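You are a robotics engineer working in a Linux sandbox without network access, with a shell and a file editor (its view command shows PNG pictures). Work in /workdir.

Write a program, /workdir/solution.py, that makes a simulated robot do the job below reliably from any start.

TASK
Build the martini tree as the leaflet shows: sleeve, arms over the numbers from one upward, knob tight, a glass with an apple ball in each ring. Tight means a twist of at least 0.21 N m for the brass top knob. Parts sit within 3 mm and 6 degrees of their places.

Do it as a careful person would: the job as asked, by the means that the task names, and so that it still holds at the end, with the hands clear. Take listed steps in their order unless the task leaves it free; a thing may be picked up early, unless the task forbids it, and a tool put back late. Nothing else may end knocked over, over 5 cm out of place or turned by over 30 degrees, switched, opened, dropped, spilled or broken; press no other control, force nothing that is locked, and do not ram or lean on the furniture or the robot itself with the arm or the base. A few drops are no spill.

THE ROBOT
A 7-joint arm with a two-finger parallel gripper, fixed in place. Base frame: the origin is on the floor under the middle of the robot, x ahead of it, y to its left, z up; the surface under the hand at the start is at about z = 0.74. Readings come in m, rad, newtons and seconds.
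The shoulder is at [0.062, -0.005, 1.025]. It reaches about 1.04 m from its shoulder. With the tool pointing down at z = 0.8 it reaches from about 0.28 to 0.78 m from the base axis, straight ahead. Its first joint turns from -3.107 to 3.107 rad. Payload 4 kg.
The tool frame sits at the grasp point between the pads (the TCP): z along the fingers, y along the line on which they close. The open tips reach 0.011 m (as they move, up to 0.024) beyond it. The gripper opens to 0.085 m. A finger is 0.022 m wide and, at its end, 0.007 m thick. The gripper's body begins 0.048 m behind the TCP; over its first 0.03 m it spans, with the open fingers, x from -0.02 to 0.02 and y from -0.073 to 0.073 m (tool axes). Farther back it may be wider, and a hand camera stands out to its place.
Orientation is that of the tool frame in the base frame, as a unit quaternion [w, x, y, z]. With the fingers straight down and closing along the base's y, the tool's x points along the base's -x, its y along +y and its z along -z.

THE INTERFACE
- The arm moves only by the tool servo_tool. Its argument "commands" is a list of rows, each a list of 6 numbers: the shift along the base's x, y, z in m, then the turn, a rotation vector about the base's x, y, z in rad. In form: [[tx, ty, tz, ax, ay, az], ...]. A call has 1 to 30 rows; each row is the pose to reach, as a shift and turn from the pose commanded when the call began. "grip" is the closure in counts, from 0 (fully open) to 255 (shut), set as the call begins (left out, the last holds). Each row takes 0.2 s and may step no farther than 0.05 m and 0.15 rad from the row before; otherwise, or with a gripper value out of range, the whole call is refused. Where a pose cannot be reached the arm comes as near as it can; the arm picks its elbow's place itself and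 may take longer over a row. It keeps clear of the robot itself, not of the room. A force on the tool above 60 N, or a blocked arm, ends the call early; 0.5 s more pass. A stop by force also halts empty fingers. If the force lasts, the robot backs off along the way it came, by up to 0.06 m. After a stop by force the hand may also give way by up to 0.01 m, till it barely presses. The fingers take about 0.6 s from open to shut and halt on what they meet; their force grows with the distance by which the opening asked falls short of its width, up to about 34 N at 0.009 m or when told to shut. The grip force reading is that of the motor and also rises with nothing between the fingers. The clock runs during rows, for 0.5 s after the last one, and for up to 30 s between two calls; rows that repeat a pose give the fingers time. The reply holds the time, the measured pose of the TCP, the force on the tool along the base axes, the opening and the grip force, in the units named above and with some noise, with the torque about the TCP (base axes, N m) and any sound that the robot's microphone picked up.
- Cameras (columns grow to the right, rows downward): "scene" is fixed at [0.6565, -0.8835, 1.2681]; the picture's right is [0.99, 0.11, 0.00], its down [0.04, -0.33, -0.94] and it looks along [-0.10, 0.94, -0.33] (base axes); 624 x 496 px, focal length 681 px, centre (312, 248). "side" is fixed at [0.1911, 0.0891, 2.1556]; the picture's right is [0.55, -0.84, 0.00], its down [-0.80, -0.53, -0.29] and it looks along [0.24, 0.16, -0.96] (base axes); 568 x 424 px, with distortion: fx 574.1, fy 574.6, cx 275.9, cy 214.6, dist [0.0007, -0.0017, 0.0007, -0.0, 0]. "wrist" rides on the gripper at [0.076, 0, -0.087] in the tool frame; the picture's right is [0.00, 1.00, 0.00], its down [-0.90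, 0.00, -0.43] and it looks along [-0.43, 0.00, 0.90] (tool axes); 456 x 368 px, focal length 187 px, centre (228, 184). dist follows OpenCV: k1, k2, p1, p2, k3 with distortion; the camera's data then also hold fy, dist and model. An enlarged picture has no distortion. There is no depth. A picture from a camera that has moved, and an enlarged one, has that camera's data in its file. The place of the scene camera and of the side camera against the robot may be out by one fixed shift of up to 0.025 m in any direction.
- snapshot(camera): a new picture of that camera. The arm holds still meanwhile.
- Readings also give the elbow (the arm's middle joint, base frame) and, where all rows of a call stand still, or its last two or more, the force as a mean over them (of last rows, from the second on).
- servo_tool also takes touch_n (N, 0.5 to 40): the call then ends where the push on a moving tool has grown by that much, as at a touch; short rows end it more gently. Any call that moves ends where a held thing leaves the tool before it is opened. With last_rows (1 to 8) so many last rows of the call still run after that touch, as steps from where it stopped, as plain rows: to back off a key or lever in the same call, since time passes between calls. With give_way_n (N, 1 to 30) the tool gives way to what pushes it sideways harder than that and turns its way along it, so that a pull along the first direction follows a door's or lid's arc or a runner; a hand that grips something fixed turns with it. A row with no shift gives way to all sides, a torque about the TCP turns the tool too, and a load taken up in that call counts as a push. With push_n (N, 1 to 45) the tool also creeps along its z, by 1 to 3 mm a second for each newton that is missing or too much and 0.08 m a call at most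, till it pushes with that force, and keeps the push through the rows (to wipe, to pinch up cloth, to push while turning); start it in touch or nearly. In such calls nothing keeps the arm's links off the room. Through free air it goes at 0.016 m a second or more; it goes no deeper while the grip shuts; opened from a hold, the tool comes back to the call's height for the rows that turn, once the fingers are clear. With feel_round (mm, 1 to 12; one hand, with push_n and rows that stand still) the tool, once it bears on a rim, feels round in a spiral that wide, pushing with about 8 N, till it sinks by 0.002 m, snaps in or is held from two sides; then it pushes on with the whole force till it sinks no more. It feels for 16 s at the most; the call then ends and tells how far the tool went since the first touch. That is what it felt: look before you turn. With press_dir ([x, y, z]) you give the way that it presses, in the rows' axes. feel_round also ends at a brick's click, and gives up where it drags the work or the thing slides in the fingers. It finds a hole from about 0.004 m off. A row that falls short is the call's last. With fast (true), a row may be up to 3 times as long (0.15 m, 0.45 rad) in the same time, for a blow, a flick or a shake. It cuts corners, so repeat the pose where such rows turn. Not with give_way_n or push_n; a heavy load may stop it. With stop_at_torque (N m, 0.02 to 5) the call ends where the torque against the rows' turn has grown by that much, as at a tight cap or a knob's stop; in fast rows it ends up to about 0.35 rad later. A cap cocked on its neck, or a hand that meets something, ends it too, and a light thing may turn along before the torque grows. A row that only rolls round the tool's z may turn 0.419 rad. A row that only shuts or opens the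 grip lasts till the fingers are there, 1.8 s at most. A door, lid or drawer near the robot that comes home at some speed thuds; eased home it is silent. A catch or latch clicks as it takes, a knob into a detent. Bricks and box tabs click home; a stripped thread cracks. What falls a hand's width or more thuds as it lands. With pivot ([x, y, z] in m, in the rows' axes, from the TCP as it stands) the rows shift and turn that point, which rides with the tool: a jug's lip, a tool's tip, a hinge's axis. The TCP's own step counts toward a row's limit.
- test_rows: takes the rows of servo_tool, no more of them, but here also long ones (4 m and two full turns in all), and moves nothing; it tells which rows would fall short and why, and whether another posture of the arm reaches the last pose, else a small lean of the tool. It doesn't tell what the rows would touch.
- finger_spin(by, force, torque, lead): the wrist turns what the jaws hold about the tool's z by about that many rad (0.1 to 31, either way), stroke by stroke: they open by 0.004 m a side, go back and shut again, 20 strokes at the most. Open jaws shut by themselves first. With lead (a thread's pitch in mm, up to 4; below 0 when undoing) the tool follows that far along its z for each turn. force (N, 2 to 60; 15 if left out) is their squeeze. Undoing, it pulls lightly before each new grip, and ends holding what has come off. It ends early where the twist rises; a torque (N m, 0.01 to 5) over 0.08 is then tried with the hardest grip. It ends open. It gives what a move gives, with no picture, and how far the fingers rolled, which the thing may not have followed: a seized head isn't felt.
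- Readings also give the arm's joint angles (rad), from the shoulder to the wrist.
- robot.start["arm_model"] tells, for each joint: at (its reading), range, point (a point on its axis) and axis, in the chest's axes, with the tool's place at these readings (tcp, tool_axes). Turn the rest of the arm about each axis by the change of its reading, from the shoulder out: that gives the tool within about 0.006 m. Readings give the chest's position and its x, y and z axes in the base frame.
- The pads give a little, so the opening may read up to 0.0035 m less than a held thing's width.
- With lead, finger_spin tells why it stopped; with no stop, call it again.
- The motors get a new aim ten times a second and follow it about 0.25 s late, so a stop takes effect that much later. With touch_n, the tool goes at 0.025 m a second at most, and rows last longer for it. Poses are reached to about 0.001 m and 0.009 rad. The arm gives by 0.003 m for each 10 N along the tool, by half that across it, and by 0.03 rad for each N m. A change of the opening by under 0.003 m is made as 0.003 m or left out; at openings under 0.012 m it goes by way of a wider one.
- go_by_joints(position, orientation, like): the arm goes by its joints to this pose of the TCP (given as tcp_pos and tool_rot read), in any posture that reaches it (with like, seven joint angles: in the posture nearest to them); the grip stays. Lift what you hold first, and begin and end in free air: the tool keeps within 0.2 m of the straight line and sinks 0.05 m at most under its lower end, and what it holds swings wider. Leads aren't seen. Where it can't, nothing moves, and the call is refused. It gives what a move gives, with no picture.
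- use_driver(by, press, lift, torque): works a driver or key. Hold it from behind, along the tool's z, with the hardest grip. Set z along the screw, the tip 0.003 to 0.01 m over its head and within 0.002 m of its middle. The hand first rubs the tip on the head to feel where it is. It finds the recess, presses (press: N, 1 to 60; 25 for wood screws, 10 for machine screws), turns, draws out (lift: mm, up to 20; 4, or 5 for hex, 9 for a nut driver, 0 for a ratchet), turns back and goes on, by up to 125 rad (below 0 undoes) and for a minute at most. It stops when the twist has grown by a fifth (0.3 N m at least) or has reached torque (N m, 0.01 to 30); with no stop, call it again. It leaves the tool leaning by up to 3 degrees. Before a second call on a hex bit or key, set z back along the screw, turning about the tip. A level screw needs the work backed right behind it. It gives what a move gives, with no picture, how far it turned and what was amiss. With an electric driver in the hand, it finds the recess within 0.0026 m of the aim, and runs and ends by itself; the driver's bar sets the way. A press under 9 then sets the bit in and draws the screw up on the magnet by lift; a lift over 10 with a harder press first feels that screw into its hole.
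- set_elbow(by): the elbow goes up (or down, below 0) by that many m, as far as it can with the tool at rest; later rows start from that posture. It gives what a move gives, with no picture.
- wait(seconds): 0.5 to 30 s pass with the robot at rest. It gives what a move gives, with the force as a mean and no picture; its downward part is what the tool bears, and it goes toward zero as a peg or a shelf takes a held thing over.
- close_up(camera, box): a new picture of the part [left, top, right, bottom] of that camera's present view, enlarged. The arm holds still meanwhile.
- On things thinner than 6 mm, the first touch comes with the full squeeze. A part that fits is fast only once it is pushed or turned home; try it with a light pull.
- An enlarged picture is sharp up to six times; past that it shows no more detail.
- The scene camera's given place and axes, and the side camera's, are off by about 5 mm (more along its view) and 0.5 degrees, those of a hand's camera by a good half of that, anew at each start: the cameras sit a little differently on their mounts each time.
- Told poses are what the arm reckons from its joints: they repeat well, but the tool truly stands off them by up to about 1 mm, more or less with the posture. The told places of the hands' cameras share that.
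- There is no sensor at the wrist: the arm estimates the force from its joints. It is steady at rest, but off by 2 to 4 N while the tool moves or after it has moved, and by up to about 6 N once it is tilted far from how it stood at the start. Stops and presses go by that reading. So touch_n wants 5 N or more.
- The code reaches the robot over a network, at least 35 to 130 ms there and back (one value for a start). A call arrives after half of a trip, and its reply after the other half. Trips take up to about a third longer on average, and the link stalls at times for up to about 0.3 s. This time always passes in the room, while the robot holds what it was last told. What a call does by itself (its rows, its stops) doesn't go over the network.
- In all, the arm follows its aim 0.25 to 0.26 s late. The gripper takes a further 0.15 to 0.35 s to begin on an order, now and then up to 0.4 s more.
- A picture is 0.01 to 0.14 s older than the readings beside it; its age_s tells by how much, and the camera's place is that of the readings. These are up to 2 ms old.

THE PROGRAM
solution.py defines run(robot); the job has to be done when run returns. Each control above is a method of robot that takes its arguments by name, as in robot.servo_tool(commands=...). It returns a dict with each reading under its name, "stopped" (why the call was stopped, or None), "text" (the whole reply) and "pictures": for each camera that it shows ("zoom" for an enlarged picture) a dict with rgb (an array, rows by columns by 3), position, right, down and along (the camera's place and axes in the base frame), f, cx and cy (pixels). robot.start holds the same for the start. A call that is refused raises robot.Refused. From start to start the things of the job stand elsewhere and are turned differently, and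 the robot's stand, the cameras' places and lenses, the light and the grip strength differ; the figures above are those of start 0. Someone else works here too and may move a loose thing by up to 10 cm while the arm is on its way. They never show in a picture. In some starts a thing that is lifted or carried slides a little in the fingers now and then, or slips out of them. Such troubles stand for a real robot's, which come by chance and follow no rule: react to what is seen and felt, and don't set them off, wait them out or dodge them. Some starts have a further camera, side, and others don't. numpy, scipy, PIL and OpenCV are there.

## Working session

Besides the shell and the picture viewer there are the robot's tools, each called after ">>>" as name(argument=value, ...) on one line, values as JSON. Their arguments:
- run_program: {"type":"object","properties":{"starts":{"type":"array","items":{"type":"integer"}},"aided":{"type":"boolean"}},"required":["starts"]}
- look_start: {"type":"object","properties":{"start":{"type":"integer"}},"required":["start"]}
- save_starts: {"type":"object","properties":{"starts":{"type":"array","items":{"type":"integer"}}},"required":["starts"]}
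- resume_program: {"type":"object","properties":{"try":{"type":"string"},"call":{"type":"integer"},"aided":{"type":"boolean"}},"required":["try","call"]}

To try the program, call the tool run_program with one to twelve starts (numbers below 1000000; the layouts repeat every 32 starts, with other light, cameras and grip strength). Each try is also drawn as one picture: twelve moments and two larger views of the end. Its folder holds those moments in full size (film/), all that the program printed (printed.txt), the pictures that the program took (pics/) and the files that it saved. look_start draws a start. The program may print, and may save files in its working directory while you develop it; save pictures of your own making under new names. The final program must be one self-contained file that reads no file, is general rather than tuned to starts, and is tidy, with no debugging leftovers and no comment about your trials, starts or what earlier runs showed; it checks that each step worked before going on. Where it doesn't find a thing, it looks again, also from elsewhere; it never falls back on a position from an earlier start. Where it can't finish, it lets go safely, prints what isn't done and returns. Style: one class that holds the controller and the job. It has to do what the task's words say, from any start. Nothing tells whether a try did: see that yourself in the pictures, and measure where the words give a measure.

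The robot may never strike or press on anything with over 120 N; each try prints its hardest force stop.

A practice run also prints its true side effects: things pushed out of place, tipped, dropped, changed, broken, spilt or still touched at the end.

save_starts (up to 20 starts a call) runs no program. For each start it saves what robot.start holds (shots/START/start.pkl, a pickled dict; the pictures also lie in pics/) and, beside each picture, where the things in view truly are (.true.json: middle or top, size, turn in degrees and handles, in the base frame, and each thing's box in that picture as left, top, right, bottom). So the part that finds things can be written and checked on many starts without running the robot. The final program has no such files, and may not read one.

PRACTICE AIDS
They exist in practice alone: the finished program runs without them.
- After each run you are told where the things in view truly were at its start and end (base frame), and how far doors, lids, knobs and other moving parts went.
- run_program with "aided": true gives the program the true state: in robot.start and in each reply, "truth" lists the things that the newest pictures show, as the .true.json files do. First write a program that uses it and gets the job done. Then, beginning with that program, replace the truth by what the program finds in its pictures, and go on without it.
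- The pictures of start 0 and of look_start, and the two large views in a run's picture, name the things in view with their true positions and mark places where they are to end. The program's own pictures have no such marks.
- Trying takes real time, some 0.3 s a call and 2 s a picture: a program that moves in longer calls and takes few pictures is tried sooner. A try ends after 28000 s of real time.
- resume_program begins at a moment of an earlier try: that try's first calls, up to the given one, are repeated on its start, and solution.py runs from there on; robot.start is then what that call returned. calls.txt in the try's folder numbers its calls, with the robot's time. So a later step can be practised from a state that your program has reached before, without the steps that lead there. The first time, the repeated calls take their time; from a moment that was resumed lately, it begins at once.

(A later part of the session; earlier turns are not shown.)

View /workdir/dev/t.png

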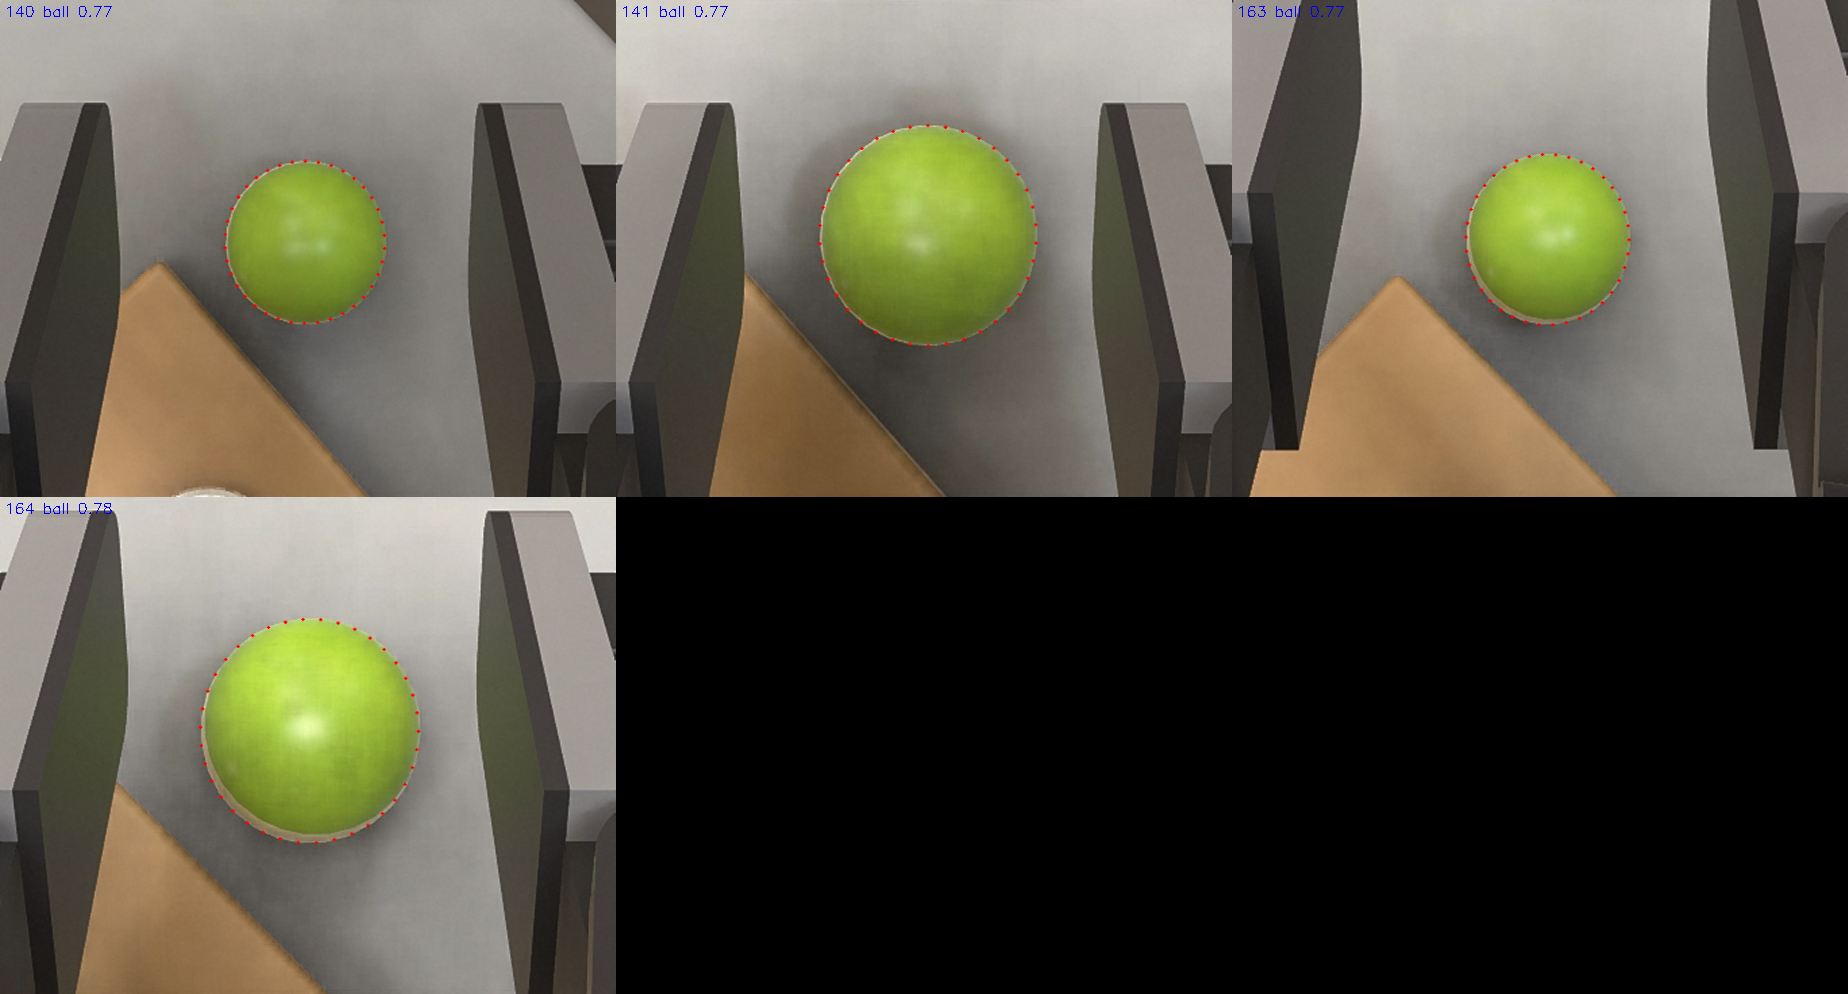

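```bash
cd /workdir; cat dev/p1_head.py
```

```text
"""Builds the martini tree: sleeve, five arms, knob, five glasses and five apple balls.

Everything is found with the hand camera by fitting the parts' outlines to its pictures.  Grips and
routes are planned against what was seen, and every step is looked at before the next one begins.
Lengths are in metres, poses are 4 x 4 matrices in the base frame.
"""
from contextlib import suppress
from functools import lru_cache, partial
from itertools import combinations, islice, product
from types import SimpleNamespace as Record

import cv2
import numpy as np
from numpy.linalg import inv, norm
from scipy.ndimage import gaussian_filter1d
from scipy.optimize import linear_sum_assignment
from scipy.spatial import ConvexHull, cKDTree
from scipy.spatial.distance import cdist
from scipy.spatial.transform import Rotation

DEG = np.pi / 180
UP = np.array([0.0, 0.0, 1.0])

# The room and the kit.  A part's origin is the middle of its underside (a ball's is its centre).
TABLE, BOARD = 0.740, 0.008
DISC, SHOULDER, ROD_TOP, ROD_FLAT, BORE_FLAT = 0.0145, 0.2205, 0.237, 0.0069, 0.00723
SLEEVE, HUB, HUB_RADIUS = 0.070, 0.028, 0.014
RING_AT, RING_INNER, RING_OUTER, RING_TOP, BAR = 0.085, 0.0205, 0.0245, 0.008, 0.0045
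RIM, RIM_RADIUS, GLASS_WAIST, BALL, BALL_SEAT = 0.085, 0.028, 0.073, 0.011, 0.0635
PITCH_MM, TIGHT = 1.25, 0.21
ASKEW = 3.5 * DEG  # a glass that leans more is set into its ring again
CROWN = 0.125  # the tree needs this much room round its rod
KIT = {"arm": 5, "sleeve": 1, "glass": 5, "ball": 5, "knob": 1}
STEPS = [(kind, number) for kind in ("sleeve", "arm", "knob", "glass", "ball") for number in range(KIT[kind])]
SURE = {"base": 0.5, "arm": 0.62, "sleeve": 0.55, "glass": 0.46, "ball": 0.5, "knob": 0.55}  # least score of a fit
PROFILES = {  # (radius, height) of the turned shapes
    "base": [(0.0746, 0), (0.0745, DISC - 0.0005)],
    "sleeve": [(HUB_RADIUS, 0), (HUB_RADIUS, SLEEVE)],
    "arm": [(HUB_RADIUS, 0), (HUB_RADIUS, HUB)],
    "knob": [(0.012, 0), (0.012, 0.013), (0.015, 0.016), (0.01485, 0.028), (0.007, 0.0335), (0, 0.035)],
    "glass": [(0.019, 0), (0.019, 0.002), (0.005, 0.005), (0.003, 0.009), (0.003, 0.045), (RIM_RADIUS, RIM)],
    "ball": [(BALL * np.cos(a), BALL * np.sin(a)) for a in np.linspace(-np.pi / 2, np.pi / 2, 9)],
}
DIGITS = (".###.. ####.. ..##.. ..##.. ..##.. ..##.. ..##.. ######",  # the numbers on the base, row by row
          ".####. ##..## ....## ...##. ..##.. .##... ##.... ######",
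          ".####. ##..## ....## ..###. ....## ....## ##..## .####.",
          "...##. ..###. ..###. .#.##. ##.##. ###### ...##. ...##.",
          "###### ##.... ##.... #####. ....## ....## ##..## .####.")
MIDDLE = {"base": (0, 0, DISC), "sleeve": (0, 0, SLEEVE / 2), "arm": (0.0475, 0, 0.008),
          "knob": (0, 0, 0.018), "glass": (0, 0, 0.05), "ball": (0, 0, 0)}
PIVOT = {"base": DISC, "sleeve": SLEEVE / 2, "arm": HUB / 2, "knob": 0.018, "glass": GLASS_WAIST, "ball": 0}  # of a fit
# Ways to lie on level ground: roll and pitch in degrees, and the number of headings.
USUAL = {"arm": [(0, 0, 72)], "sleeve": [(0, 0, 1), (0, 90, 36)], "glass": [(0, 0, 1), (0, 84, 60)],
         "ball": [(0, 0, 1)], "knob": [(0, 0, 1), (0, 90, 30), (0, 77, 20), (0, 110, 20), (0, 138, 16)]}
UNUSUAL = {"arm": [(0, 11, 60), (0, -12, 60), (17, 0, 60), (-17, 0, 60), (180, 11, 60), (90, -7, 60), (-90, -7, 60)],
           "sleeve": [(0, 82, 36), (0, 12, 12)], "glass": [(0, 180, 1), (0, 77, 60), (0, 91, 60), (0, 12, 12)],
           "knob": [(0, 124, 18), (0, 160, 10), (0, 180, 1), (0, 20, 8)]}
PARKED = {"arm": [(0, 0, 18), (90, -7, 8), (-90, -7, 8), (180, 11, 8)], "sleeve": [(0, 0, 1), (0, 180, 1), (0, 90, 12)],
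          "glass": [(0, 0, 1), (0, 84, 12)], "ball": [(0, 0, 1)], "knob": [(0, 0, 1), (0, 90, 12)]}
ON_ITS_RING = {"arm": [(0, 58, 18), (0, 72, 18)]}  # halfway in turning over an arm that lies upside down


class Mishap(Exception):
    """A step did not go as planned; it is worth another try."""


class NoWay(Mishap):
    """The arm cannot get to a pose; another pose may do."""


# ---------------------------------------------------------------------------------------- geometry

def pose(origin=(0, 0, 0), axes=None):
    result = np.zeros(np.shape(origin)[:-1] + (4, 4)) + np.eye(4)
    result[..., :3, 3] = origin
    if axes is not None:
        result[..., :3, :3] = axes
    return result


def turn(axis, angle):
    """Pose or poses turned about the axis "x", "y" or "z"."""
    i, j = {"x": (1, 2), "y": (2, 0), "z": (0, 1)}[axis]
    result = np.zeros(np.shape(angle) + (4, 4)) + np.eye(4)
    result[..., i, i] = result[..., j, j] = np.cos(angle)
    result[..., j, i] = np.sin(angle)
    result[..., i, j] = -np.sin(angle)
    return result


def shifted(start, shift=(0, 0, 0), twist=(0, 0, 0), about=None):
    """The pose after a shift and a turn about a point (its origin unless given), in base axes."""
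    about = start[:3, 3] if about is None else about
    return pose(about + shift, cv2.Rodrigues(np.array(twist, float))[0]) @ pose(-about) @ start


def difference(start, end):
    """Shift and rotation vector that lead from one pose to the other."""
    return np.r_[end[:3, 3] - start[:3, 3], Rotation.from_matrix(end[:3, :3] @ start[:3, :3].T).as_rotvec()]


def carry(frame, points):
    return np.asarray(points) @ frame[:3, :3].T + frame[:3, 3]


def unit(vectors):
    return vectors / (norm(vectors, axis=-1, keepdims=True) + 1e-12)


def heading(angle):
    return np.stack([np.cos(angle), np.sin(angle), np.zeros_like(angle)], -1)


# ------------------------------------------------------------------------------------------ shapes

def circle(radius, height, x=0.0, gap=0.0):
    """Points and tangents, side by side, round a level circle."""
    angles = np.linspace(gap, 2 * np.pi - gap, int(np.clip(radius * 3500, 16, 120)), endpoint=False)
    return np.c_[radius * heading(angles) + (x, 0, height), heading(angles + np.pi / 2)]


def line(start, end, step=0.0018):
    start, end = np.array(start, float), np.array(end, float)
    count = int(np.clip(norm(end - start) / step, 2, 40))
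    share = (np.arange(count)[:, None] + 0.75) / (count + 0.5)
    return np.c_[start + share * (end - start), np.tile(unit(end - start), (count, 1))]


def corners(flat, height):
    """Corners of the pentagon that has a flat towards x."""
    return heading((36 + 72 * np.arange(5)) * DEG) * flat / np.cos(36 * DEG) + height * UP


def pentagon(flat, height):
    points = corners(flat, height)
    return np.vstack([line(points[i - 1], points[i], 0.0012) for i in range(5)])


def flanks(profile, eye):
    """The lines along which the eye grazes a turned shape."""
    lines = [np.zeros((0, 6))]
    for (r0, z0), (r1, z1) in zip(profile, profile[1:]):
        cosine = (r0 + (r1 - r0) / (z1 - z0) * (eye[2] - z0)) / (norm(eye[:2]) + 1e-9)
        if abs(cosine) < 0.95 and z1 - z0 > 0.0025:
            for side in (-1, 1):
                out = heading(np.arctan2(eye[1], eye[0]) + side * np.arccos(cosine))
                lines.append(line(r0 * out + z0 * UP, r1 * out + z1 * UP))
    return np.vstack(lines)


def solid(kind, points, skin=0.0002):
    """Whether points in a part's frame lie in it, deeper than the skin."""
    x, y, z = np.moveaxis(points, -1, 0)
    radii, heights = np.transpose(PROFILES[kind])
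    radius = np.hypot(x, y)
    across = radius * np.cos((np.arctan2(y, x) + 36 * DEG) % (72 * DEG) - 36 * DEG)
    inside = (radius < np.interp(z, heights, radii) - skin) & (z > heights[0] + skin) & (z < heights[-1] - skin)
    if kind in ("sleeve", "arm") and skin < 0.001:
        inside &= across > BORE_FLAT + skin / 4
    if kind == "arm":
        ring = np.hypot(x - RING_AT, y)
        flat = (abs(y) < BAR - skin) & (x > 0.012) & (x < RING_AT - RING_INNER - skin)
        flat |= (ring > RING_INNER + skin) & (ring < RING_OUTER - skin)
        inside |= flat & (z > skin) & (z < RING_TOP - skin)
    if kind == "base":
        inside |= (z > 0) & np.where(z < SHOULDER - skin, across < ROD_FLAT - skin,
                                     (radius < 0.004 - skin) & (z < ROD_TOP - 0.001))
    return inside


def outline(kind, eye):
    """Points and tangents on the edges of a part that an eye at this place in its frame sees."""
    profile = PROFILES[kind]
    if kind == "ball":
        facing = Rotation.align_vectors(eye, UP)[0].as_matrix()
        rim = circle(BALL * np.sqrt(1 - (BALL / norm(eye)) ** 2), BALL ** 2 / norm(eye))
        return np.c_[rim[:, :3] @ facing.T, rim[:, 3:] @ facing.T]
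    if kind == "glass":
        edges = [circle(0.019, 0.001), flanks(profile[3:5], eye)]
        unhidden = [circle(RIM_RADIUS, RIM), circle(0.0264, RIM)[::2], flanks(profile[4:], eye)]
        if eye[2] - 0.047 > 0.9 * norm(eye[:2]):  # the bottom of the bowl shows
            unhidden += [circle(0.0041, 0.0466), circle(0.0022, 0.0467)]
    else:
        edges, unhidden = [flanks(profile, eye)] + [circle(*corner) for corner in profile[:4]], []
    if kind in ("sleeve", "arm"):
        edges += [pentagon(BORE_FLAT, height) for _, height in profile]
    if kind == "knob":
        edges.append(circle(0.0043, 0))
    if kind == "arm":
        for height in (0, RING_TOP):
            edges += [circle(radius, height, RING_AT, 0.3)[::2] for radius in (RING_INNER, RING_OUTER)]
            edges += [line((0.015, y, height), (0.06, y, height)) for y in (-BAR, BAR)]
    if kind == "base":
        edges += [pentagon(ROD_FLAT, SHOULDER), circle(0.003, ROD_TOP)]
        edges += [line(top - 0.06 * UP, top, 0.003) for top in corners(ROD_FLAT, SHOULDER)]
        for angle in 72 * DEG * np.arange(5):
            marks = carry(turn("z", angle), [(x, y, DISC) for y in (-0.00095, 0.00095) for x in (0.0193, 0.0407)])
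            edges += [line(*marks[:2]), line(*marks[2:])]
    edges = np.vstack(edges)
    steps = np.r_[np.linspace(0.0006, 0.03, 24), np.linspace(0.036, 0.24 if kind == "base" else 0.09, 18)]
    rays = edges[:, None, :3] + steps[:, None] * unit(eye - edges[:, :3])[:, None]
    hidden = solid(kind, rays).any(1)
    if kind == "knob" and eye[2] > 0.04:  # from above it shows no creases, only its contour
        hidden |= solid(kind, 2 * edges[:, None, :3] - rays).any(1)
    return np.vstack([edges[~hidden]] + unhidden)


@lru_cache(maxsize=None)
def sketch(kind, x, y, z):
    """A fixed number of outline points for an eye in the rounded direction x, y, z."""
    edges = outline(kind, 0.45 * unit(np.array([x, y, z + 0.01])) + MIDDLE[kind])
    return edges[np.linspace(0, len(edges) - 1, 64).astype(int)]


@lru_cache(maxsize=None)
def cloud(kind):
    """Points on the surface of a part, for the planning of moves."""
    profile = np.array(PROFILES[kind])
    if kind == "base":
        profile = np.r_[profile, [(0.0085, DISC), (0.0085, SHOULDER), (0.004, SHOULDER), (0.004, ROD_TOP)]]
    if kind in ("sleeve", "arm"):
        profile = np.r_[profile, [(0.008, profile[-1, 1])]]
    length = np.r_[0, np.cumsum(norm(np.diff(profile, axis=0), axis=1))]
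    along = np.union1d(length, np.arange(0, length[-1], 0.004))
    rings = zip(*(np.interp(along, length, column) for column in profile.T))
    points = [circle(radius, height)[::1 if radius > 0.04 else 2, :3] for radius, height in rings]
    if kind == "arm":
        for height in (0, RING_TOP):
            points.append(circle(RING_OUTER, height, RING_AT)[::2, :3])
            points += [line((0.012, y, height), (0.062, y, height), 0.003)[:, :3] for y in (-BAR, BAR)]
    return np.vstack(points)


def middle(thing):
    return carry(thing.pose, MIDDLE[thing.kind])


def surface(thing):
    return carry(thing.pose, cloud(thing.kind))


def without(things, *these):
    return [thing for thing in things if not any(thing is this for this in these)]


@lru_cache(maxsize=16)
def search_tree(poses, kinds, fixtures):
    """A search tree over the surfaces of parts and further points; poses and points come as bytes."""
    parts = [carry(frame, cloud(kind)) for frame, kind in zip(np.frombuffer(poses).reshape(-1, 4, 4), kinds)]
    return cKDTree(np.vstack(parts + [np.frombuffer(fixtures).reshape(-1, 3), SHOULDER_AT]), balanced_tree=False)


def overlap(first, second):
    """Whether two things, as they were seen, reach too far into each other to be both there."""
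    return norm(middle(first) - middle(second)) < 0.15 and any(
        solid(one.kind, carry(inv(one.pose), np.vstack([surface(other), middle(other)])), 0.003).any()
        for one, other in ((first, second), (second, first)))


# -------------------------------------------------------------------------------- the hand and arm

OPEN = 0.085
FOREARM = 0.075  # the room that the forearm needs round its middle line
POINT_DOWN = turn("y", np.pi)
SHOULDER_AT, LINKS = np.array([0.06, 0.0, 1.025]), (0.4208, 0.3144, 0.3095)
JOINT_LIMITS = np.array([3.054, 2.199, 3.054, 2.53, 3.054, 2.042, 3.054])
SWIVELS = np.array([0, -15, 15, -30, 30, -50, 50] * 2) * DEG


def fingertip(opening):
    """How far the fingers reach beyond the TCP."""
    return np.sqrt(0.0571 ** 2 - (opening / 2 - 0.0055) ** 2) - 0.0326


def hand_blocks(opening):
    """The hand as rows of x0, x1, y0, y1, z0, z1 and corner radius, in the tool frame with y mirrored."""
    y, tip = opening / 2, fingertip(opening)
    return np.array([
        (-0.011, 0.011, y, y + 0.008, tip - 0.038, tip, 0),                    # pad
        (-0.009, 0.009, y, y + 0.014, tip - 0.040, tip - 0.012, 0),            # back of the finger
        (-0.0195, 0.0195, y + 0.001, y + 0.016, tip - 0.058, tip - 0.040, 0),  # inner knuckle
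        (-0.015, 0.015, y + 0.012, y + 0.033, tip - 0.060, tip - 0.038, 0),    # outer knuckle
        (-0.02, 0.02, -0.01, min(y + 0.047, 0.075), -0.100, -0.048, 0),        # palm and links
        (-0.0375, 0.0375, -0.0375, 0.0375, -0.250, -0.088, 0.0375),            # housing
        (-0.048, 0.048, -0.048, 0.048, -0.360, -0.250, 0.048),                 # wrist
        (-0.053, -0.029, -0.016, 0.016, -0.123, -0.085, 0),                    # connector box
        (0.060, 0.096, -0.016, 0.016, -0.122, -0.089, 0),                      # camera
        (0.030, 0.070, -0.010, 0.010, -0.140, -0.108, 0),                      # its bracket
        (0.030, 0.075, -0.047, 0.047, -0.170, -0.142, 0),                      # the arm's sensor head
    ])


def hand_corners(opening):
    """The corners of the hand's blocks, with a fourth column of ones."""
    return np.array([(x, side * block[3], z, 1) for block in hand_blocks(opening)
                     for x, z, side in product(block[0:2], block[4:6], (-1, 1))])


def pad_edges(opening):
    """The edges of the two pads that the hand camera sees against the background."""
    tip, edges = fingertip(opening), []
    for side in (-1, 1):
        y = side * (opening / 2 + 0.00012)
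        edges += [line((-0.011, y, tip - 0.034), (-0.011, y, tip - 0.008), 0.0007),
                  line((-0.005, y, tip), (0.005, y, tip), 0.0005),
                  line((0.0087, y + side * 0.002, tip), (0.0087, y + side * 0.005, tip), 0.0003)]
    return np.vstack(edges)


def hand_distance(points, opening):
    """Distance to the hand of points given in the tool frame."""
    blocks = hand_blocks(opening)
    low, high, rounding = blocks[:, 0:6:2], blocks[:, 1:6:2], blocks[:, 6]
    mirrored = np.c_[points[:, 0], abs(points[:, 1]), points[:, 2]][:, None]
    x, y, z = np.moveaxis(np.maximum(low - mirrored, mirrored - high), -1, 0)
    across = np.hypot(np.maximum(x + rounding, 0), np.maximum(y + rounding, 0)) - rounding
    return np.hypot(np.maximum(across, 0), np.maximum(z, 0)).min(1)


def behind_hand(eye, points, opening, margin):
    """Whether the fingers or the palm hide these points from the eye; all in the tool frame."""
    blocks = hand_blocks(opening)[:5]
    low, high = blocks[:, 0:6:2] - margin, blocks[:, 1:6:2] + margin
    hidden, rays = np.zeros(len(points), bool), points - eye
    near = rays[:, 0] * (0.03 - eye[2]) < rays[:, 2] * (0.015 + margin - eye[0])
    for mirror in ((1, 1, 1), (1, -1, 1)):
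        first, second = ((side - eye * mirror) / (rays[near, None] * mirror + 1e-9) for side in (low, high))
        enters, leaves = np.minimum(first, second).max(2), np.maximum(first, second).min(2)
        hidden[near] |= ((enters < leaves) & (enters < 1) & (leaves > 0)).any(1)
    return hidden


def forward(joints):
    """Elbow, wrist centre and tool pose for joint angles."""
    q = np.moveaxis(np.asarray(joints), -1, 0)
    elbow = pose(SHOULDER_AT) @ turn("z", q[0]) @ turn("y", q[1]) @ pose(LINKS[0] * UP)
    wrist = elbow @ turn("z", -q[2]) @ turn("y", q[3]) @ pose(LINKS[1] * UP)
    tool = wrist @ turn("z", -q[4]) @ turn("y", q[5]) @ turn("z", np.pi - q[6]) @ pose(LINKS[2] * UP)
    return elbow[..., :3, 3], wrist[..., :3, 3], tool


def inverse(tools):
    """Joint angles for tool poses: one set for each swivel of the elbow and each flip of the wrist."""
    tools = np.asarray(tools)[..., None, :, :]
    upper, lower, hand = LINKS
    wrist = tools[..., :3, 3] - hand * tools[..., :3, 2] - SHOULDER_AT
    span, out = np.clip(norm(wrist, axis=-1, keepdims=True), 0.15, upper + lower - 1e-5), unit(wrist)
    up = unit(UP - out * out[..., 2:])
    along = (span ** 2 + upper ** 2 - lower ** 2) / (2 * span)
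    bulge = np.cos(SWIVELS)[:, None] * up + np.sin(SWIVELS)[:, None] * np.cross(out, up)
    elbow = along * out + np.sqrt(upper ** 2 - along ** 2) * bulge
    q1, q2 = np.arctan2(elbow[..., 1], elbow[..., 0]), np.arccos(np.clip(elbow[..., 2] / upper, -1, 1))
    axes = turn("z", q1) @ turn("y", q2)
    forearm = np.einsum("...ji,...j->...i", axes[..., :3, :3], unit(span * out - elbow))
    q3, q4 = -np.arctan2(forearm[..., 1], forearm[..., 0]), np.arccos(np.clip(forearm[..., 2], -1, 1))
    rest = np.swapaxes(axes @ turn("z", -q3) @ turn("y", q4), -1, -2) @ tools @ turn("z", np.pi)
    flip = np.repeat([1, -1], len(SWIVELS) // 2)
    q5 = -np.arctan2(flip * rest[..., 1, 2], flip * rest[..., 0, 2])
    q7 = -np.arctan2(flip * rest[..., 2, 1], -flip * rest[..., 2, 0])
    return np.stack([q1, q2, q3, q4, q5, flip * np.arccos(np.clip(rest[..., 2, 2], -1, 1)), q7], -1)


def mast_distance(joints):
    """How far the middle line of the arm keeps from the robot's own mast and the head on it."""
    elbow, wrist, tool = forward(joints)
    points = np.concatenate([np.linspace(SHOULDER_AT, elbow, 4), np.linspace(elbow, wrist, 4)[1:],
                             np.linspace(wrist, tool[..., :3, 3], 4)[1:]])
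    mast = norm(points[..., :2] - (-0.06, 0.18), axis=-1) - 0.03
    head = norm(np.maximum(abs(points - (-0.04, 0.18, 1.515)) - (0.11, 0.10, 0.045), 0), axis=-1)
    return np.minimum(mast, head).min(0)


def postures(paths, current):
    """For each path of tool poses: the best joint angles along it and their cost (inf: out of reach)."""
    if len(paths) > 100:  # in batches, to save memory
        batches = [postures(paths[first:first + 100], current) for first in range(0, len(paths), 100)]
        return map(np.concatenate, zip(*batches))
    q = inverse(paths)
    room = JOINT_LIMITS - abs(q)
    room[..., 1] = np.minimum(room[..., 1], q[..., 1] + 0.05)
    room[..., 2] = 2.0 - abs(q[..., 2])
    room[..., 3] = np.minimum(room[..., 3], q[..., 3] - 0.1)
    room[..., 5] = np.minimum(room[..., 5], abs(q[..., 5]) - 0.1)
    room = room.min(1)
    cost = 0.6 * abs(SWIVELS) + 3 * np.maximum(0.45 - room, 0).sum(-1) + 0.06 * abs(q[:, 0] - current).sum(-1)
    cost += 0.4 * (q[:, 0, :, 5] < 0) + 0.3 * abs(q[:, 0, :, 2])
    from_mast = mast_distance(q).min(1)
    cost += 30 * np.maximum(0.11 - from_mast, 0)
    cost[(room.min(-1) < 0.12) | (from_mast < 0.065) | (abs(np.diff(q, axis=1)) > 1.2).any((1, 3))] = np.inf
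    best, index = cost.argmin(1), np.arange(len(q))
    return q[index, :, best], cost[index, best]


# ---------------------------------------------------------------------------------------- pictures

MARGIN = 100  # blank pixels round the edge planes


def project(view, points):
    """Column and row of points in a view."""
    local = (points - view.camera[:3, 3]) @ view.camera[:3, :3]
    return view.focal * local[..., :2] / np.maximum(local[..., 2:], 1e-3) + view.centre


def in_sight(view, points, border=3, margin=0.001):
    """Whether points are in the picture and not behind the hand."""
    pixels = project(view, points)
    seen = ((pixels > border) & (pixels < np.array(view.image.shape[1::-1]) - 1 - border)).all(1)
    local = inv(view.tool)
    seen[seen] = ~behind_hand(carry(local, view.camera[:3, 3]), carry(local, points[seen]), view.opening, margin)
    return seen


def sample(image, pixels):
    """Interpolated values of an image at an array of columns and rows."""
    flat = pixels.reshape(1, -1, 2).astype(np.float32)
    values = [cv2.remap(image, flat[:, first:first + 30000], None, cv2.INTER_LINEAR, borderMode=cv2.BORDER_REPLICATE)
              for first in range(0, flat.shape[1], 30000)]
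    return np.hstack(values).reshape(pixels.shape[:-1] + image.shape[2:])
```

```bash
cd /workdir; cat dev/p5_look.py dev/replay.py
```

```text
    # ------------------------------------------------------------------------------------ looking

    @staticmethod
    def told_camera(picture):
        axes = np.column_stack([picture["right"], picture["down"], picture["along"]])
        return pose(picture["position"], Rotation.from_matrix(axes).as_matrix())

    def make_view(self, picture):
        image, told = picture["rgb"].clip(0, 255).astype(np.uint8), self.told_camera(picture)
        edges, noise = edge_field(picture["rgb"].astype(np.float32))
        return Record(image=image, edges=edges, noise=noise, planes=None, told=told, camera=told @ self.mount_error,
                      focal=picture["f"], centre=np.array([picture["cx"], picture["cy"]]) - 0.5,
                      tool=self.tool, opening=self.opening)

    def enlarge(self, box):
        return self.robot.close_up(camera="wrist", box=[int(round(edge)) for edge in box])["pictures"]["zoom"]

    def pixel_shares(self, camera, points):
        """Where points lie in the picture of the hand camera at this pose, as shares of its width and height."""
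        size = np.array(self.lens["rgb"].shape[1::-1])
        return project(Record(camera=camera, focal=self.lens["f"], centre=size / 2), points) / size

    def close_up(self, points, border=0.01):
        """An enlarged view that holds these points and a border round them."""
        camera, size = self.tool @ self.eye_in_hand, np.array(self.lens["rgb"].shape[1::-1])
        shares = self.pixel_shares(camera, points).clip(0, 1)
        border = border * self.lens["f"] / size / norm(points - camera[:3, 3], axis=1).min()
        extent = np.clip((np.ptp(shares, axis=0) + 2 * border).max(), 1 / 6, 1)
        corner = ((shares.min(0) + shares.max(0) - extent) / 2).clip(0, 1 - extent)
        return self.make_view(self.enlarge(np.r_[corner * size, (corner + extent) * size]))

    def panorama(self, zoom=3):
        """One large view, put together from enlarged pictures of all that the fingers leave free."""
        height, width = self.lens["rgb"].shape[:2]
        rows = int(np.ceil(0.6 * zoom))
        image = np.zeros((rows * height - zoom, zoom * width, 3), np.float32)
        whole = {"f": zoom * self.lens["f"], "cx": zoom * self.lens["cx"], "cy": zoom * self.lens["cy"]}
        for column, row in product(range(zoom), range(rows)):
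            tile = self.enlarge(np.array([column, row, column + 1, row + 1]) * [width, height, width, height] / zoom)
            scale = whole["f"] / tile["f"]
            warp = np.array([[scale, 0, whole["cx"] - 0.5 - scale * (tile["cx"] - 0.5)],
                             [0, scale, whole["cy"] - 0.5 - scale * (tile["cy"] - 0.5)]])
            part = cv2.warpAffine(tile["rgb"], warp, image.shape[1::-1], flags=cv2.INTER_CUBIC,
                                  borderMode=cv2.BORDER_REPLICATE).astype(np.float32)
            top, left = row * height, column * width
            if column or row:  # each picture has its own exposure
                seam = np.s_[top:top + height, left - 1] if column else np.s_[top - 1, :width]
                part *= np.median((image[seam] + 1) / (part[seam] + 1))
            image[top:top + height, left:left + width] = part[top:top + height, left:left + width]
        return self.make_view({**tile, **whole, "rgb": image})

    def go_to_see(self, point, offset, wanted):
        """Aims the camera at a point from about this offset, so that most of the wanted points are in view."""
        inward = unit((SHOULDER_AT - point) * (1, 1, 0))
        tools, costs = [], []
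        pulls = (-0.45, -0.3, -0.15, 0, 0.15, 0.3, 0.5, 0.75, 1)
        for pull, scale, roll in product(pulls, (0.85, 1, 1.2, 1.5), np.arange(12) * 30 * DEG):
            eye = point + scale * norm(offset) * unit(unit(offset) + pull * inward)
            ray = unit(point - eye)
            right = unit(np.cross(np.cross(ray, heading(roll)), ray))
            camera = pose(eye, np.column_stack([right, np.cross(ray, right), ray])) @ turn("x", -18 * DEG)
            tools.append(camera @ inv(self.eye_in_hand))
            shares = self.pixel_shares(camera, wanted)
            unseen = ((shares < 0.03) | (shares > (0.97, 0.62))).any(1).mean()
            costs.append(4 * abs(pull) + 6 * abs(scale - 1) + 12 * unseen)
        joints, effort = postures(np.array(tools)[:, None], self.joints)
        obstacles = self.obstacles()
        usable = (i for i in np.argsort(effort + costs) if np.isfinite(effort[i])
                  and self.clearance([tools[i]], self.opening, obstacles) > 0.025
                  and self.headroom([tools[i]], self.opening) > 0.03
                  and self.elbow_room(joints[i], obstacles) > FOREARM)
        for i in islice(usable, 6):
            with suppress(NoWay):
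                self.travel(tools[i], joints[i, 0])
                return
        raise NoWay("found no place to look from")

    def all_but(self, thing):
        """The things that may hide this one."""
        in_the_hand = [Record(kind=self.held.kind, pose=self.tool @ self.held.grip)] if self.held else []
        return without(self.tree() + self.loose, thing) + in_the_hand * (self.held is not thing)

    def is_gone(self, thing, views, *spreads, **more):
        """Measures a thing that the views should show well; tells whether they show that it is not there."""
        shown = sum(len(visible_outline(view, thing.kind, thing.pose, self.all_but(thing))) for view in views)
        return shown > 25 and not self.measure(thing, views, *spreads, **more) and thing.score < 0.6 * SURE[thing.kind]

    def measure(self, thing, views, shift=0.002, tilt=0.03, yaw=0.05, reach=0.004, guesses=None):
        """Fits a thing to views, near where it is thought to be or near a guess; tells whether it is there."""
        spread = np.r_[np.broadcast_to(shift, 3), tilt, tilt, yaw]
        expected = [thing.pose] if guesses is None else guesses
        found = best_fit(thing.kind, expected, views, spread, reach, self.all_but(thing))
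        thing.score = found.score
        if thing.score > 0.8 * SURE[thing.kind]:
            thing.pose, thing.seat = found.pose, inv(self.base.pose) @ found.pose
        return thing.score > 0.8 * SURE[thing.kind]

    def find_base(self):
        """Looks for the base from high up."""
        self.slide(lifted(self.tool, max(0, TABLE + 0.38 - self.tool[2, 3])), touch=10 if self.base else None)
        for azimuth in (22, -20, 55, 0, -55, 40):
            with suppress(Mishap):
                outward = heading(azimuth * DEG)
                aim = 0.56 * outward + TABLE * UP
                self.go_to_see(aim, 0.52 * UP - 0.04 * outward, oblong(aim, outward, 0.22, 0.42))
                overview = self.panorama(2)
                self.study_base(dark_disc(overview))
                self.boards = self.boards or find_boards([overview], self.base.pose)
                self.watch_base(anew=True)
                return
        raise Mishap("did not find the base")

    def from_three_sides(self, centre, points):
        """Views of points from three places high over a centre."""
        views = []
        for angle in (-100, 0, 100):
            side = carry(turn("z", angle * DEG), unit(centre * (-1, -1, 0)))
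            self.go_to_see(centre + 0.05 * UP, 0.12 * side + 0.4 * UP, points[::len(points) // 50])
            views.append(self.close_up(points))
        return views

    def study_base(self, frame):
        """Measures the base and reads its numbers."""
        views = self.from_three_sides(frame[:3, 3], carry(frame, cloud("base")))
        frame, _, score = calibrate(frame, views)
        frame = turned_to_marks(frame, views)
        numbers, likeness = read_numbers(frame, views)
        self.log(f"BASE score {score:.2f} numbers {likeness:.2f} {numbers / DEG}")  # DEBUG
        if min(score / SURE["base"], likeness / 0.6) < (0.6 if self.mounted else 1):
            raise Mishap("that is not the base")
        self.base, self.numbers = Record(kind="base", pose=frame @ turn("z", numbers[0])), numbers - numbers[0]

    def watch_base(self, anew=False):
        """Makes sure by the scene camera, unless the arm is in its way, that the base has not been moved."""
        if not (anew or self.disc):
            return
        picture = self.robot.snapshot(camera="scene")["pictures"]["scene"]
        light = cv2.GaussianBlur(picture["rgb"].mean(2, dtype=np.float32), (0, 0), 1.5)
        eye = Record(camera=self.told_camera(picture), focal=picture["f"], centre=(picture["cx"], picture["cy"]))
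        if anew:
            rim = project(eye, carry(self.base.pose, circle(0.075, DISC / 2)[:, :3]))
            size = np.ptp(rim, axis=0).astype(int)
            darkest = cv2.minMaxLoc(cv2.getRectSubPix(cv2.blur(light, size), (51, 51), rim.mean(0)))[2]
            centre = rim.mean(0) + darkest - 25
            self.disc = Record(centre=centre, size=size + 16, patch=cv2.getRectSubPix(light, size + 16, centre))
        window = cv2.getRectSubPix(light, self.disc.size + (160, 100), self.disc.centre)
        likeness = cv2.matchTemplate(window, self.disc.patch, cv2.TM_CCOEFF_NORMED)
        elbow, wrist, tool = forward(self.joints)
        arm = project(eye, np.vstack([np.linspace(elbow, wrist, 8), np.linspace(wrist, tool[:3, 3], 8)]))
        hidden = (abs(arm - self.disc.centre) < self.disc.size / 2 + 0.4 * self.disc.size[0]).all(1).any()
        self.log(f"WATCH here {likeness[49:52, 78:83].max():.2f} best {likeness.max():.2f} {np.array(cv2.minMaxLoc(likeness)[3]) - (80, 50)} {'hidden' * int(hidden)}")  # DEBUG
        if not hidden and likeness.max() > max(0.68, likeness[49:52, 78:83].max() + 0.08):
            self.disc = None
            raise Mishap("the base has been moved")

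    def survey(self):
        """Takes stock of the parts on the tree and those that lie about; looks a second time if some are missing."""
        found, of_the_tree = [], [] if self.table is None else self.review_tree()
        for breadth, strictness in ((1, 1), (1.1, 0.8)):
            if any(self.missing(kind, found) for kind in KIT):
                views = self.look_over_table(breadth)
                if self.table is None:
                    self.get_bearings(views)
                new = self.take_stock(views + of_the_tree, found, strictness)
                self.loose = found + new
                for thing in new:
                    if thing.score < 0.8 and (thing.kind in ("arm", "knob") or self.setbacks > 3):
                        self.look_closer(thing, views)
                found = self.loose
        self.in_doubt = False

    def look_closer(self, thing, earlier):
        """Settles by close views from three sides which way round a part lies, and whether it is one at all."""
        spots = grid(middle(thing), 0.025, 0.0027).reshape(-1, 3)
        spots[:, 2] = self.ground(spots)
        ways = USUAL[thing.kind] + UNUSUAL.get(thing.kind, [])
        rivals = search(thing.kind, 14, earlier, spots, self.all_but(thing), ways, thorough=True)
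        with suppress(NoWay):
            views = self.from_three_sides(middle(thing), surface(thing))
            if self.is_gone(thing, views, 0.003, 0.1, 0.1, guesses=[one.pose for one in [thing] + rivals]):
                self.loose = without(self.loose, thing)

    def missing(self, kind, found):
        return KIT[kind] - sum(thing.kind == kind for thing in self.mounted + found + [self.held] if thing)

    def look_over_table(self, breadth):
        """Views from several places of the table round the base and the boards; a breadth over one takes in more."""
        if len(self.boards) == 2:
            first, second = (board.pose[:3, 3] - BOARD * UP for board in self.boards)
            centre, outward = (first + second) / 2, unit(np.cross(first - second, UP))
        else:
            centre, outward = self.base.pose[:3, 3], unit(self.base.pose[:3, 3] * (1, 1, 0))
        outward *= np.sign(outward @ centre)
        along = np.cross(UP, outward)
        along *= np.sign(along @ (self.tool[:3, 3] - centre) + 1e-6)
        wanted, views = oblong(centre, outward, 0.26 * breadth, 0.52 * breadth), []
        for aside, back in (*product((0.33, 0, -0.33), [0.2]), *product((-0.38, -0.15, 0.15, 0.38), [0.03])):
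            with suppress(NoWay):
                aim = centre + self.random.normal((breadth * aside, 0.02), 0.02) @ (along, outward)
                self.go_to_see(aim, 0.46 * UP - back * outward, wanted[abs((wanted - aim) @ along) < 0.35])
                views.append(self.panorama())
        for aside in (0.13, 0, -0.13) if self.table is None else ():  # for what stands at the back
            with suppress(NoWay):
                aim = centre + 0.28 * outward + 0.1 * UP
                wanted = np.vstack([oblong(aim + height * UP, outward, 0.06, 0.35) for height in (-0.1, 0.18)])
                self.go_to_see(aim, 0.38 * UP - 0.42 * outward + aside * along, wanted)
                views.append(self.panorama(2))
        if len(views) < 3:
            raise Mishap("saw too little of the table")
        return views

    def get_bearings(self, views):
        """Finds the true places of the camera and of the fingers on the hand, and the fixed things in the room."""
        frame, self.mount_error, _ = calibrate(self.base.pose, views)
        self.base.pose = turned_to_marks(frame, views)
        leaflets = find_leaflets(views, self.random)
        if not leaflets and self.setbacks < 2:
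            raise Mishap("did not see where the leaflet stands")
        fingers = [self.close_up(carry(self.tool, pad[:, :3]), 0.009) for pad in np.split(pad_edges(self.opening), 2)]
        self.tool_error = pose(finger_offset(fingers))
        self.read(self.reply)
        self.eye_in_hand = inv(self.tool) @ fingers[0].camera
        self.log(f'CALIBRATED {difference(np.eye(4), self.mount_error) * 1000} fingers {self.tool_error[:3, 3] * 1000} base {self.base.pose[:3, 3] * 1000}')  # DEBUG
        self.grey, self.boards = table_grey(views, self.base.pose), find_boards(views, self.base.pose)
        self.table = find_table(views, self.base.pose, self.boards)
        self.fixtures = np.vstack(leaflets + [fence(self.table)])
        self.bare = bare_table(views, self.base.pose, self.table, self.grey)

    def take_stock(self, views, found, strictness):
        """Those of the parts not found so far that the views show."""
        spots = grid(self.base.pose[:3, 3], 0.62, 0.0027).reshape(-1, 3)
        spots = spots[within(self.table, spots, -0.02) & (norm(spots[:, :2], axis=1) < 1.0)]
        spots = spots[cKDTree(self.fixtures[:, :2]).query(spots[:, :2], distance_upper_bound=0.007)[0] > 0.007]
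        spots = spots[busy(views, spots + 0.02 * UP)]
        spots[:, 2] = self.ground(spots)
        brassy = spots[has_its_colour("knob", colours(views, spots + 0.015 * UP), self.grey)]
        known, new = self.tree() + found, []
        for (ways, thorough), kind in product(((USUAL, False), (UNUSUAL, False), (USUAL, True)), KIT):
            if kind in ways and self.missing(kind, found + new):
                places, tries = brassy if kind == "knob" else spots, 2 * self.missing(kind, found + new) + 10
                for thing in search(kind, tries * (1 + 2 * thorough), views, places, known + new, ways[kind], thorough):
                    colour = np.nanmedian(colours(views, middle(thing) + 0.4 * cloud("ball")), axis=0)
                    if (self.missing(kind, found + new) and thing.score > strictness * SURE[kind]
                            and has_its_colour(kind, colour, self.grey)
                            and not any(overlap(thing, other) for other in known + new)):
                        new.append(thing)
        return new
# exec: load(run, ck) -> builder on the kinematic stand-in
exec(open('/workdir/dev/see.py').read().split("if __name__")[0]); exec(open('/workdir/dev/fake.py').read())
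def at(run,n,verbose=False):
    st=pickle.load(open(glob.glob(f'/workdir/runs/{run}*/ck{n}.pkl')[0],'rb')); f=Fake(0,verbose); b=MartiniTreeBuilder(f); vars(b).update(st); b.t0=0
    f.q=b.joints.copy(); f.w=b.opening; b.watch_base=lambda *a,**k:None; b.log=lambda *a:None
    return b
```

```bash
cd /workdir; cat dev/p6_plan.py
```

```text
    # ----------------------------------------------------------------------------------- planning

    def undone(self):
        done = [(thing.kind, thing.number) for thing in self.mounted]
        return [step for step in STEPS if step not in done]

    def part_on_tree(self, kind, number):
        return next(thing for thing in self.mounted if thing.kind == kind and thing.number == number)

    def seats(self, kind, number):
        """The poses in the base's frame, all equally good, in which a part may be let go on the tree."""
        if kind == "sleeve":
            return np.array([pose(DISC * UP) @ turn("z", angle) @ end
                             for angle in self.numbers for end in (np.eye(4), END_FOR_END)])
        if kind == "arm":
            return pose((DISC + SLEEVE + number * HUB) * UP) @ turn("z", self.numbers[[number]])
        if kind == "knob":
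            return pose(ROD_TOP * UP) @ AROUND
        if kind == "glass":
            ring = carry(self.part_on_tree("arm", number).seat, (RING_AT, 0, RING_TOP))
            return pose(ring - GLASS_WAIST * UP) @ AROUND
        mouth = carry(self.part_on_tree("glass", number).seat, RIM * UP)
        return np.array([pose(mouth + (0.006 + abs(lean) * 0.0003) * UP) @ around @ turn("y", lean * DEG)
                         for lean in (0, 15, 30, -15, -30) for around in AROUND])

    def goal(self, kind, number):
        """A part's seats on the tree, how far over and beside them the hand stops to look, and how far it may lean."""
        rise = {"sleeve": ROD_TOP - DISC + 0.02, "arm": ROD_TOP - DISC - SLEEVE - number * HUB + 0.02,
                "knob": 0.03, "glass": GLASS_WAIST + 0.025, "ball": 0.04}[kind]
        hosts = [self.part_on_tree(host, number) for host in {"glass": ["arm"], "ball": ["arm", "glass"]}.get(kind, [])]
        return Record(seats=self.seats(kind, number), rise=rise, asides=ASIDES[kind], hosts=hosts, number=number,
                      lean={"knob": 0.1, "arm": 1.7}.get(kind, 1.25), ways=None, then=None, least_costs={})

    def parking(self, kind, then=None, ways=PARKED):
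        """Seats on the bare table where a part can be set down for a new grip; they lead on to a goal, if given."""
        reach = norm((cloud(kind) - MIDDLE[kind]), axis=1).max() + 0.015
        spots = self.bare[self.bare[:, 3] > reach, :3]
        spots = spots[norm(spots - self.base.pose[:3, 3], axis=1) > CROWN + reach]
        others = self.obstacles(self.tree() + [thing for thing in self.loose if thing.kind != kind])
        room = others.query(spots + 0.02 * UP, distance_upper_bound=0.2)[0].clip(0, reach + 0.08)
        merit = room - 0.6 * abs(norm(spots[:, :2], axis=1) - 0.52) + self.random.normal(0, 0.003, len(spots))
        merit[room < reach] = -np.inf
        seats = []
        for _ in range(3):
            if np.isfinite(merit.max(initial=-np.inf)):
                spot = spots[merit.argmax()]
                merit[norm(spots - spot, axis=1) < 0.12] = -np.inf
                seats.extend(inv(self.base.pose) @ pose(spot) @ resting_poses(kind, ways[kind]))
        seats = np.reshape(seats, (-1, 1, 4, 4)) @ (AROUND[:1] if kind == "arm" else AROUND)
        return Record(seats=seats.reshape(-1, 4, 4), rise=0.06, asides=[0], hosts=[], lean=1.25,
                      ways=ways, then=then, least_costs={}, verdicts={})

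    def leads_on(self, kind, seat, goal):
        """Whether a part that is parked in this seat, or a little beside it, can be taken on to where it belongs."""
        key = likeness_of(kind, seat)
        if key not in goal.verdicts:
            parked = self.base.pose @ seat
            places = (shifted(parked, aside * unit(parked[:3, 3] * (1, 1, 0))) for aside in (0.02, -0.02))
            goal.verdicts[key] = all(self.plan_pick(Record(kind=kind, pose=place), goal.then, enough=1)
                                     for place in places)
        return goal.verdicts[key]

    def whim(self, count):
        """Random costs that grow with the setbacks, so that what went wrong is not done the same way again."""
        return self.random.uniform(0, np.clip(self.setbacks - 1, 0, 4), count)

    def tightness(self, thing, width, path, joints, near, far):
        """The cost of a path for how close the hand comes to the things far, that it has no business with."""
        opening = width + SLACK[thing.kind]
        spare = 0.0015 * (thing is not self.held)  # for a grip that turns out otherwise than planned
        if self.headroom(path, width) < 0.0005 + spare or self.elbow_room(joints, far) < FOREARM:
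            return np.inf
        tools = between(path)
        tools = tools[np.argsort(tools[:, 2, 3])]
        room = self.clearance(tools, opening, far, 0.02)
        if room < 0.0015 + spare or self.clearance(tools, opening, near, 0.004) < 0.001 + spare:
            return np.inf
        return 4 * (1 - room / 0.02) ** 2

    @staticmethod
    def brushes(kind, frames, obstacles):
        """Whether a part touches the obstacles in any of these poses."""
        points = np.vstack([carry(frame, cloud(kind)) for frame in frames])
        return obstacles.query(points, distance_upper_bound=0.004)[0].min() < 0.002

    def plan_placing(self, thing, grip, width, goal, joints, limit=np.inf):
        """The cheapest way to take a part, held in this grip, to one of a goal's seats and to let go; or None."""
        indices = np.flatnonzero(suits(goal, goal.seats, grip))
        if not len(indices):
            return None
        indices, asides = np.tile(indices, len(goal.asides)), np.repeat(goal.asides, len(indices))
        seats = goal.seats[indices]
        tools = self.base.pose @ seats @ inv(grip)
        backward = unit(np.cross(tools[:, :3, 1], UP)) - tools[:, :3, 2] * (1, 1, 0)
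        lookout = pose(goal.rise * UP + asides[:, None] * backward) @ tools
        setting = swinging_down(self.base.pose @ seats) @ tools if goal.ways is ON_ITS_RING else [tools]
        paths = np.stack([lookout, lifted(tools, goal.rise), lifted(tools, goal.rise / 2), *setting,
                          setting[-1] @ pose(-RETREAT[thing.kind] * UP)], 1)
        joints, costs = postures(paths, joints)
        costs += 3 * (1 - abs(seats[:, 2, 2])) ** 0.5 + 5 * abs(tools[:, 2, 1]) + 100 * (asides[0] - asides)
        costs += self.whim(len(costs))
        near = self.obstacles(goal.hosts, [])
        far = self.obstacles(without(self.tree() + self.loose, thing, *goal.hosts))
        around = far if goal.ways else self.obstacles(without(self.loose, thing))
        best = None
        for i in np.argsort(costs):
            if costs[i] >= limit:
                break
            cost = costs[i] + self.tightness(thing, width, paths[i], joints[i], near, far)
            if (cost < limit and not self.brushes(thing.kind, [lookout[i] @ grip], far)
                    and not self.brushes(thing.kind, lifted(tools[i] @ grip, np.c_[[0, 0.02, 0.05]]), around)
                    and (goal.then is None or self.leads_on(thing.kind, seats[i], goal))):
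                best = Record(cost=cost, index=indices[i], seat=seats[i], path=paths[i], joints=joints[i], goal=goal)
                limit = cost - 0.3
        return best

    def plan_pick(self, thing, goal, limit=np.inf, enough=5):
        """The cheapest grip on a part with which it can be taken to a goal; or None."""
        attitudes = goal.seats[np.unique(goal.seats[:, 2, :3].round(2), axis=0, return_index=True)[1]]
        options = [Record(grip=grip, width=width, cost=cost + extra, away=away, tool=thing.pose @ tool)
                   for tool, width, cost in holds(thing, [6, *range(-168, 181, 12)] if goal.lean > 0.2 else [0])
                   if goal.least_costs.get(likeness_of(thing.kind, grip := in_hand(thing.kind, inv(tool))), 0) < np.inf
                   and suits(goal, attitudes, grip).any()
                   for away, extra in ways_off(thing.pose @ tool)]
        if not options:
            return None
        paths = np.array([pose(np.outer((LIFT, LIFT / 2, 0), option.away)) @ option.tool for option in options])
        joints, costs = postures(paths, self.joints)
        costs += [option.cost for option in options] + self.whim(len(costs))
        near = self.obstacles([thing], [])
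        far = self.obstacles(without(self.tree() + self.loose, thing))
        best = None
        for i in np.argsort(costs):
            if costs[i] + 0.6 >= limit or not enough:
                break
            option, key = options[i], likeness_of(thing.kind, options[i].grip)
            least = goal.least_costs.get(key, 0.6)  # of placing the part with such a grip, as far as that is known
            if costs[i] + least >= limit:
                continue
            cost = costs[i] + self.tightness(thing, option.width, paths[i], joints[i], near, far)
            if cost + least < limit and (any(part is thing for part in self.mounted) or not self.brushes(
                    thing.kind, pose(np.outer(np.linspace(0.02, LIFT, 7), option.away)) @ thing.pose, far)):
                placing = self.plan_placing(thing, option.grip, option.width, goal, joints[i, 0], limit - cost)
                goal.least_costs[key] = placing.cost - 0.3 if placing else limit - cost
                if placing:
                    best = Record(cost=cost + placing.cost, thing=thing, width=option.width, away=option.away,
                                  path=paths[i], joints=joints[i], placing=placing)
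                    limit, enough = best.cost, enough - 1
        return best

    def goals(self, kind):
        """Where a part is to go if it is due; failing that, where it can be set down to be gripped anew."""
        due, number = self.undone()[0]
        if kind == due:
            seat = self.goal(kind, number)
            halfway = self.parking(kind, seat)
            goals = [seat, halfway, self.parking(kind, halfway)]
            if kind == "arm":
                turning = self.parking(kind, None, ON_ITS_RING)
                goals = [seat, turning, halfway, self.parking(kind, turning)]
            yield from goals
            self.setbacks += 1
        yield self.parking(kind)

    def choose(self):
        """The best plan to pick up a loose part of the kind that is due, or first one that is in the way."""
        due, centre = self.undone()[0][0], self.base.pose[:3, 3]
        wanted = [thing for thing in self.loose if thing.kind == due]
        under_crown = [thing for thing in self.loose if norm((surface(thing) - centre)[:, :2], axis=1).min() < CROWN]
        near = [thing for thing in self.loose if any(0 < norm(middle(thing) - middle(one)) < 0.12 for one in wanted)]
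        for things, kind in product((under_crown * (due == "arm"), wanted, near), KIT):
            things = [thing for thing in things if thing.kind == kind]
            for goal in self.goals(kind) if things else ():
                best = None
                for thing in things:
                    best = self.plan_pick(thing, goal, best.cost if best else np.inf) or best
                if best:
                    return best
        self.in_doubt = True
        raise Mishap(f"found no {due} that can be gripped")
```

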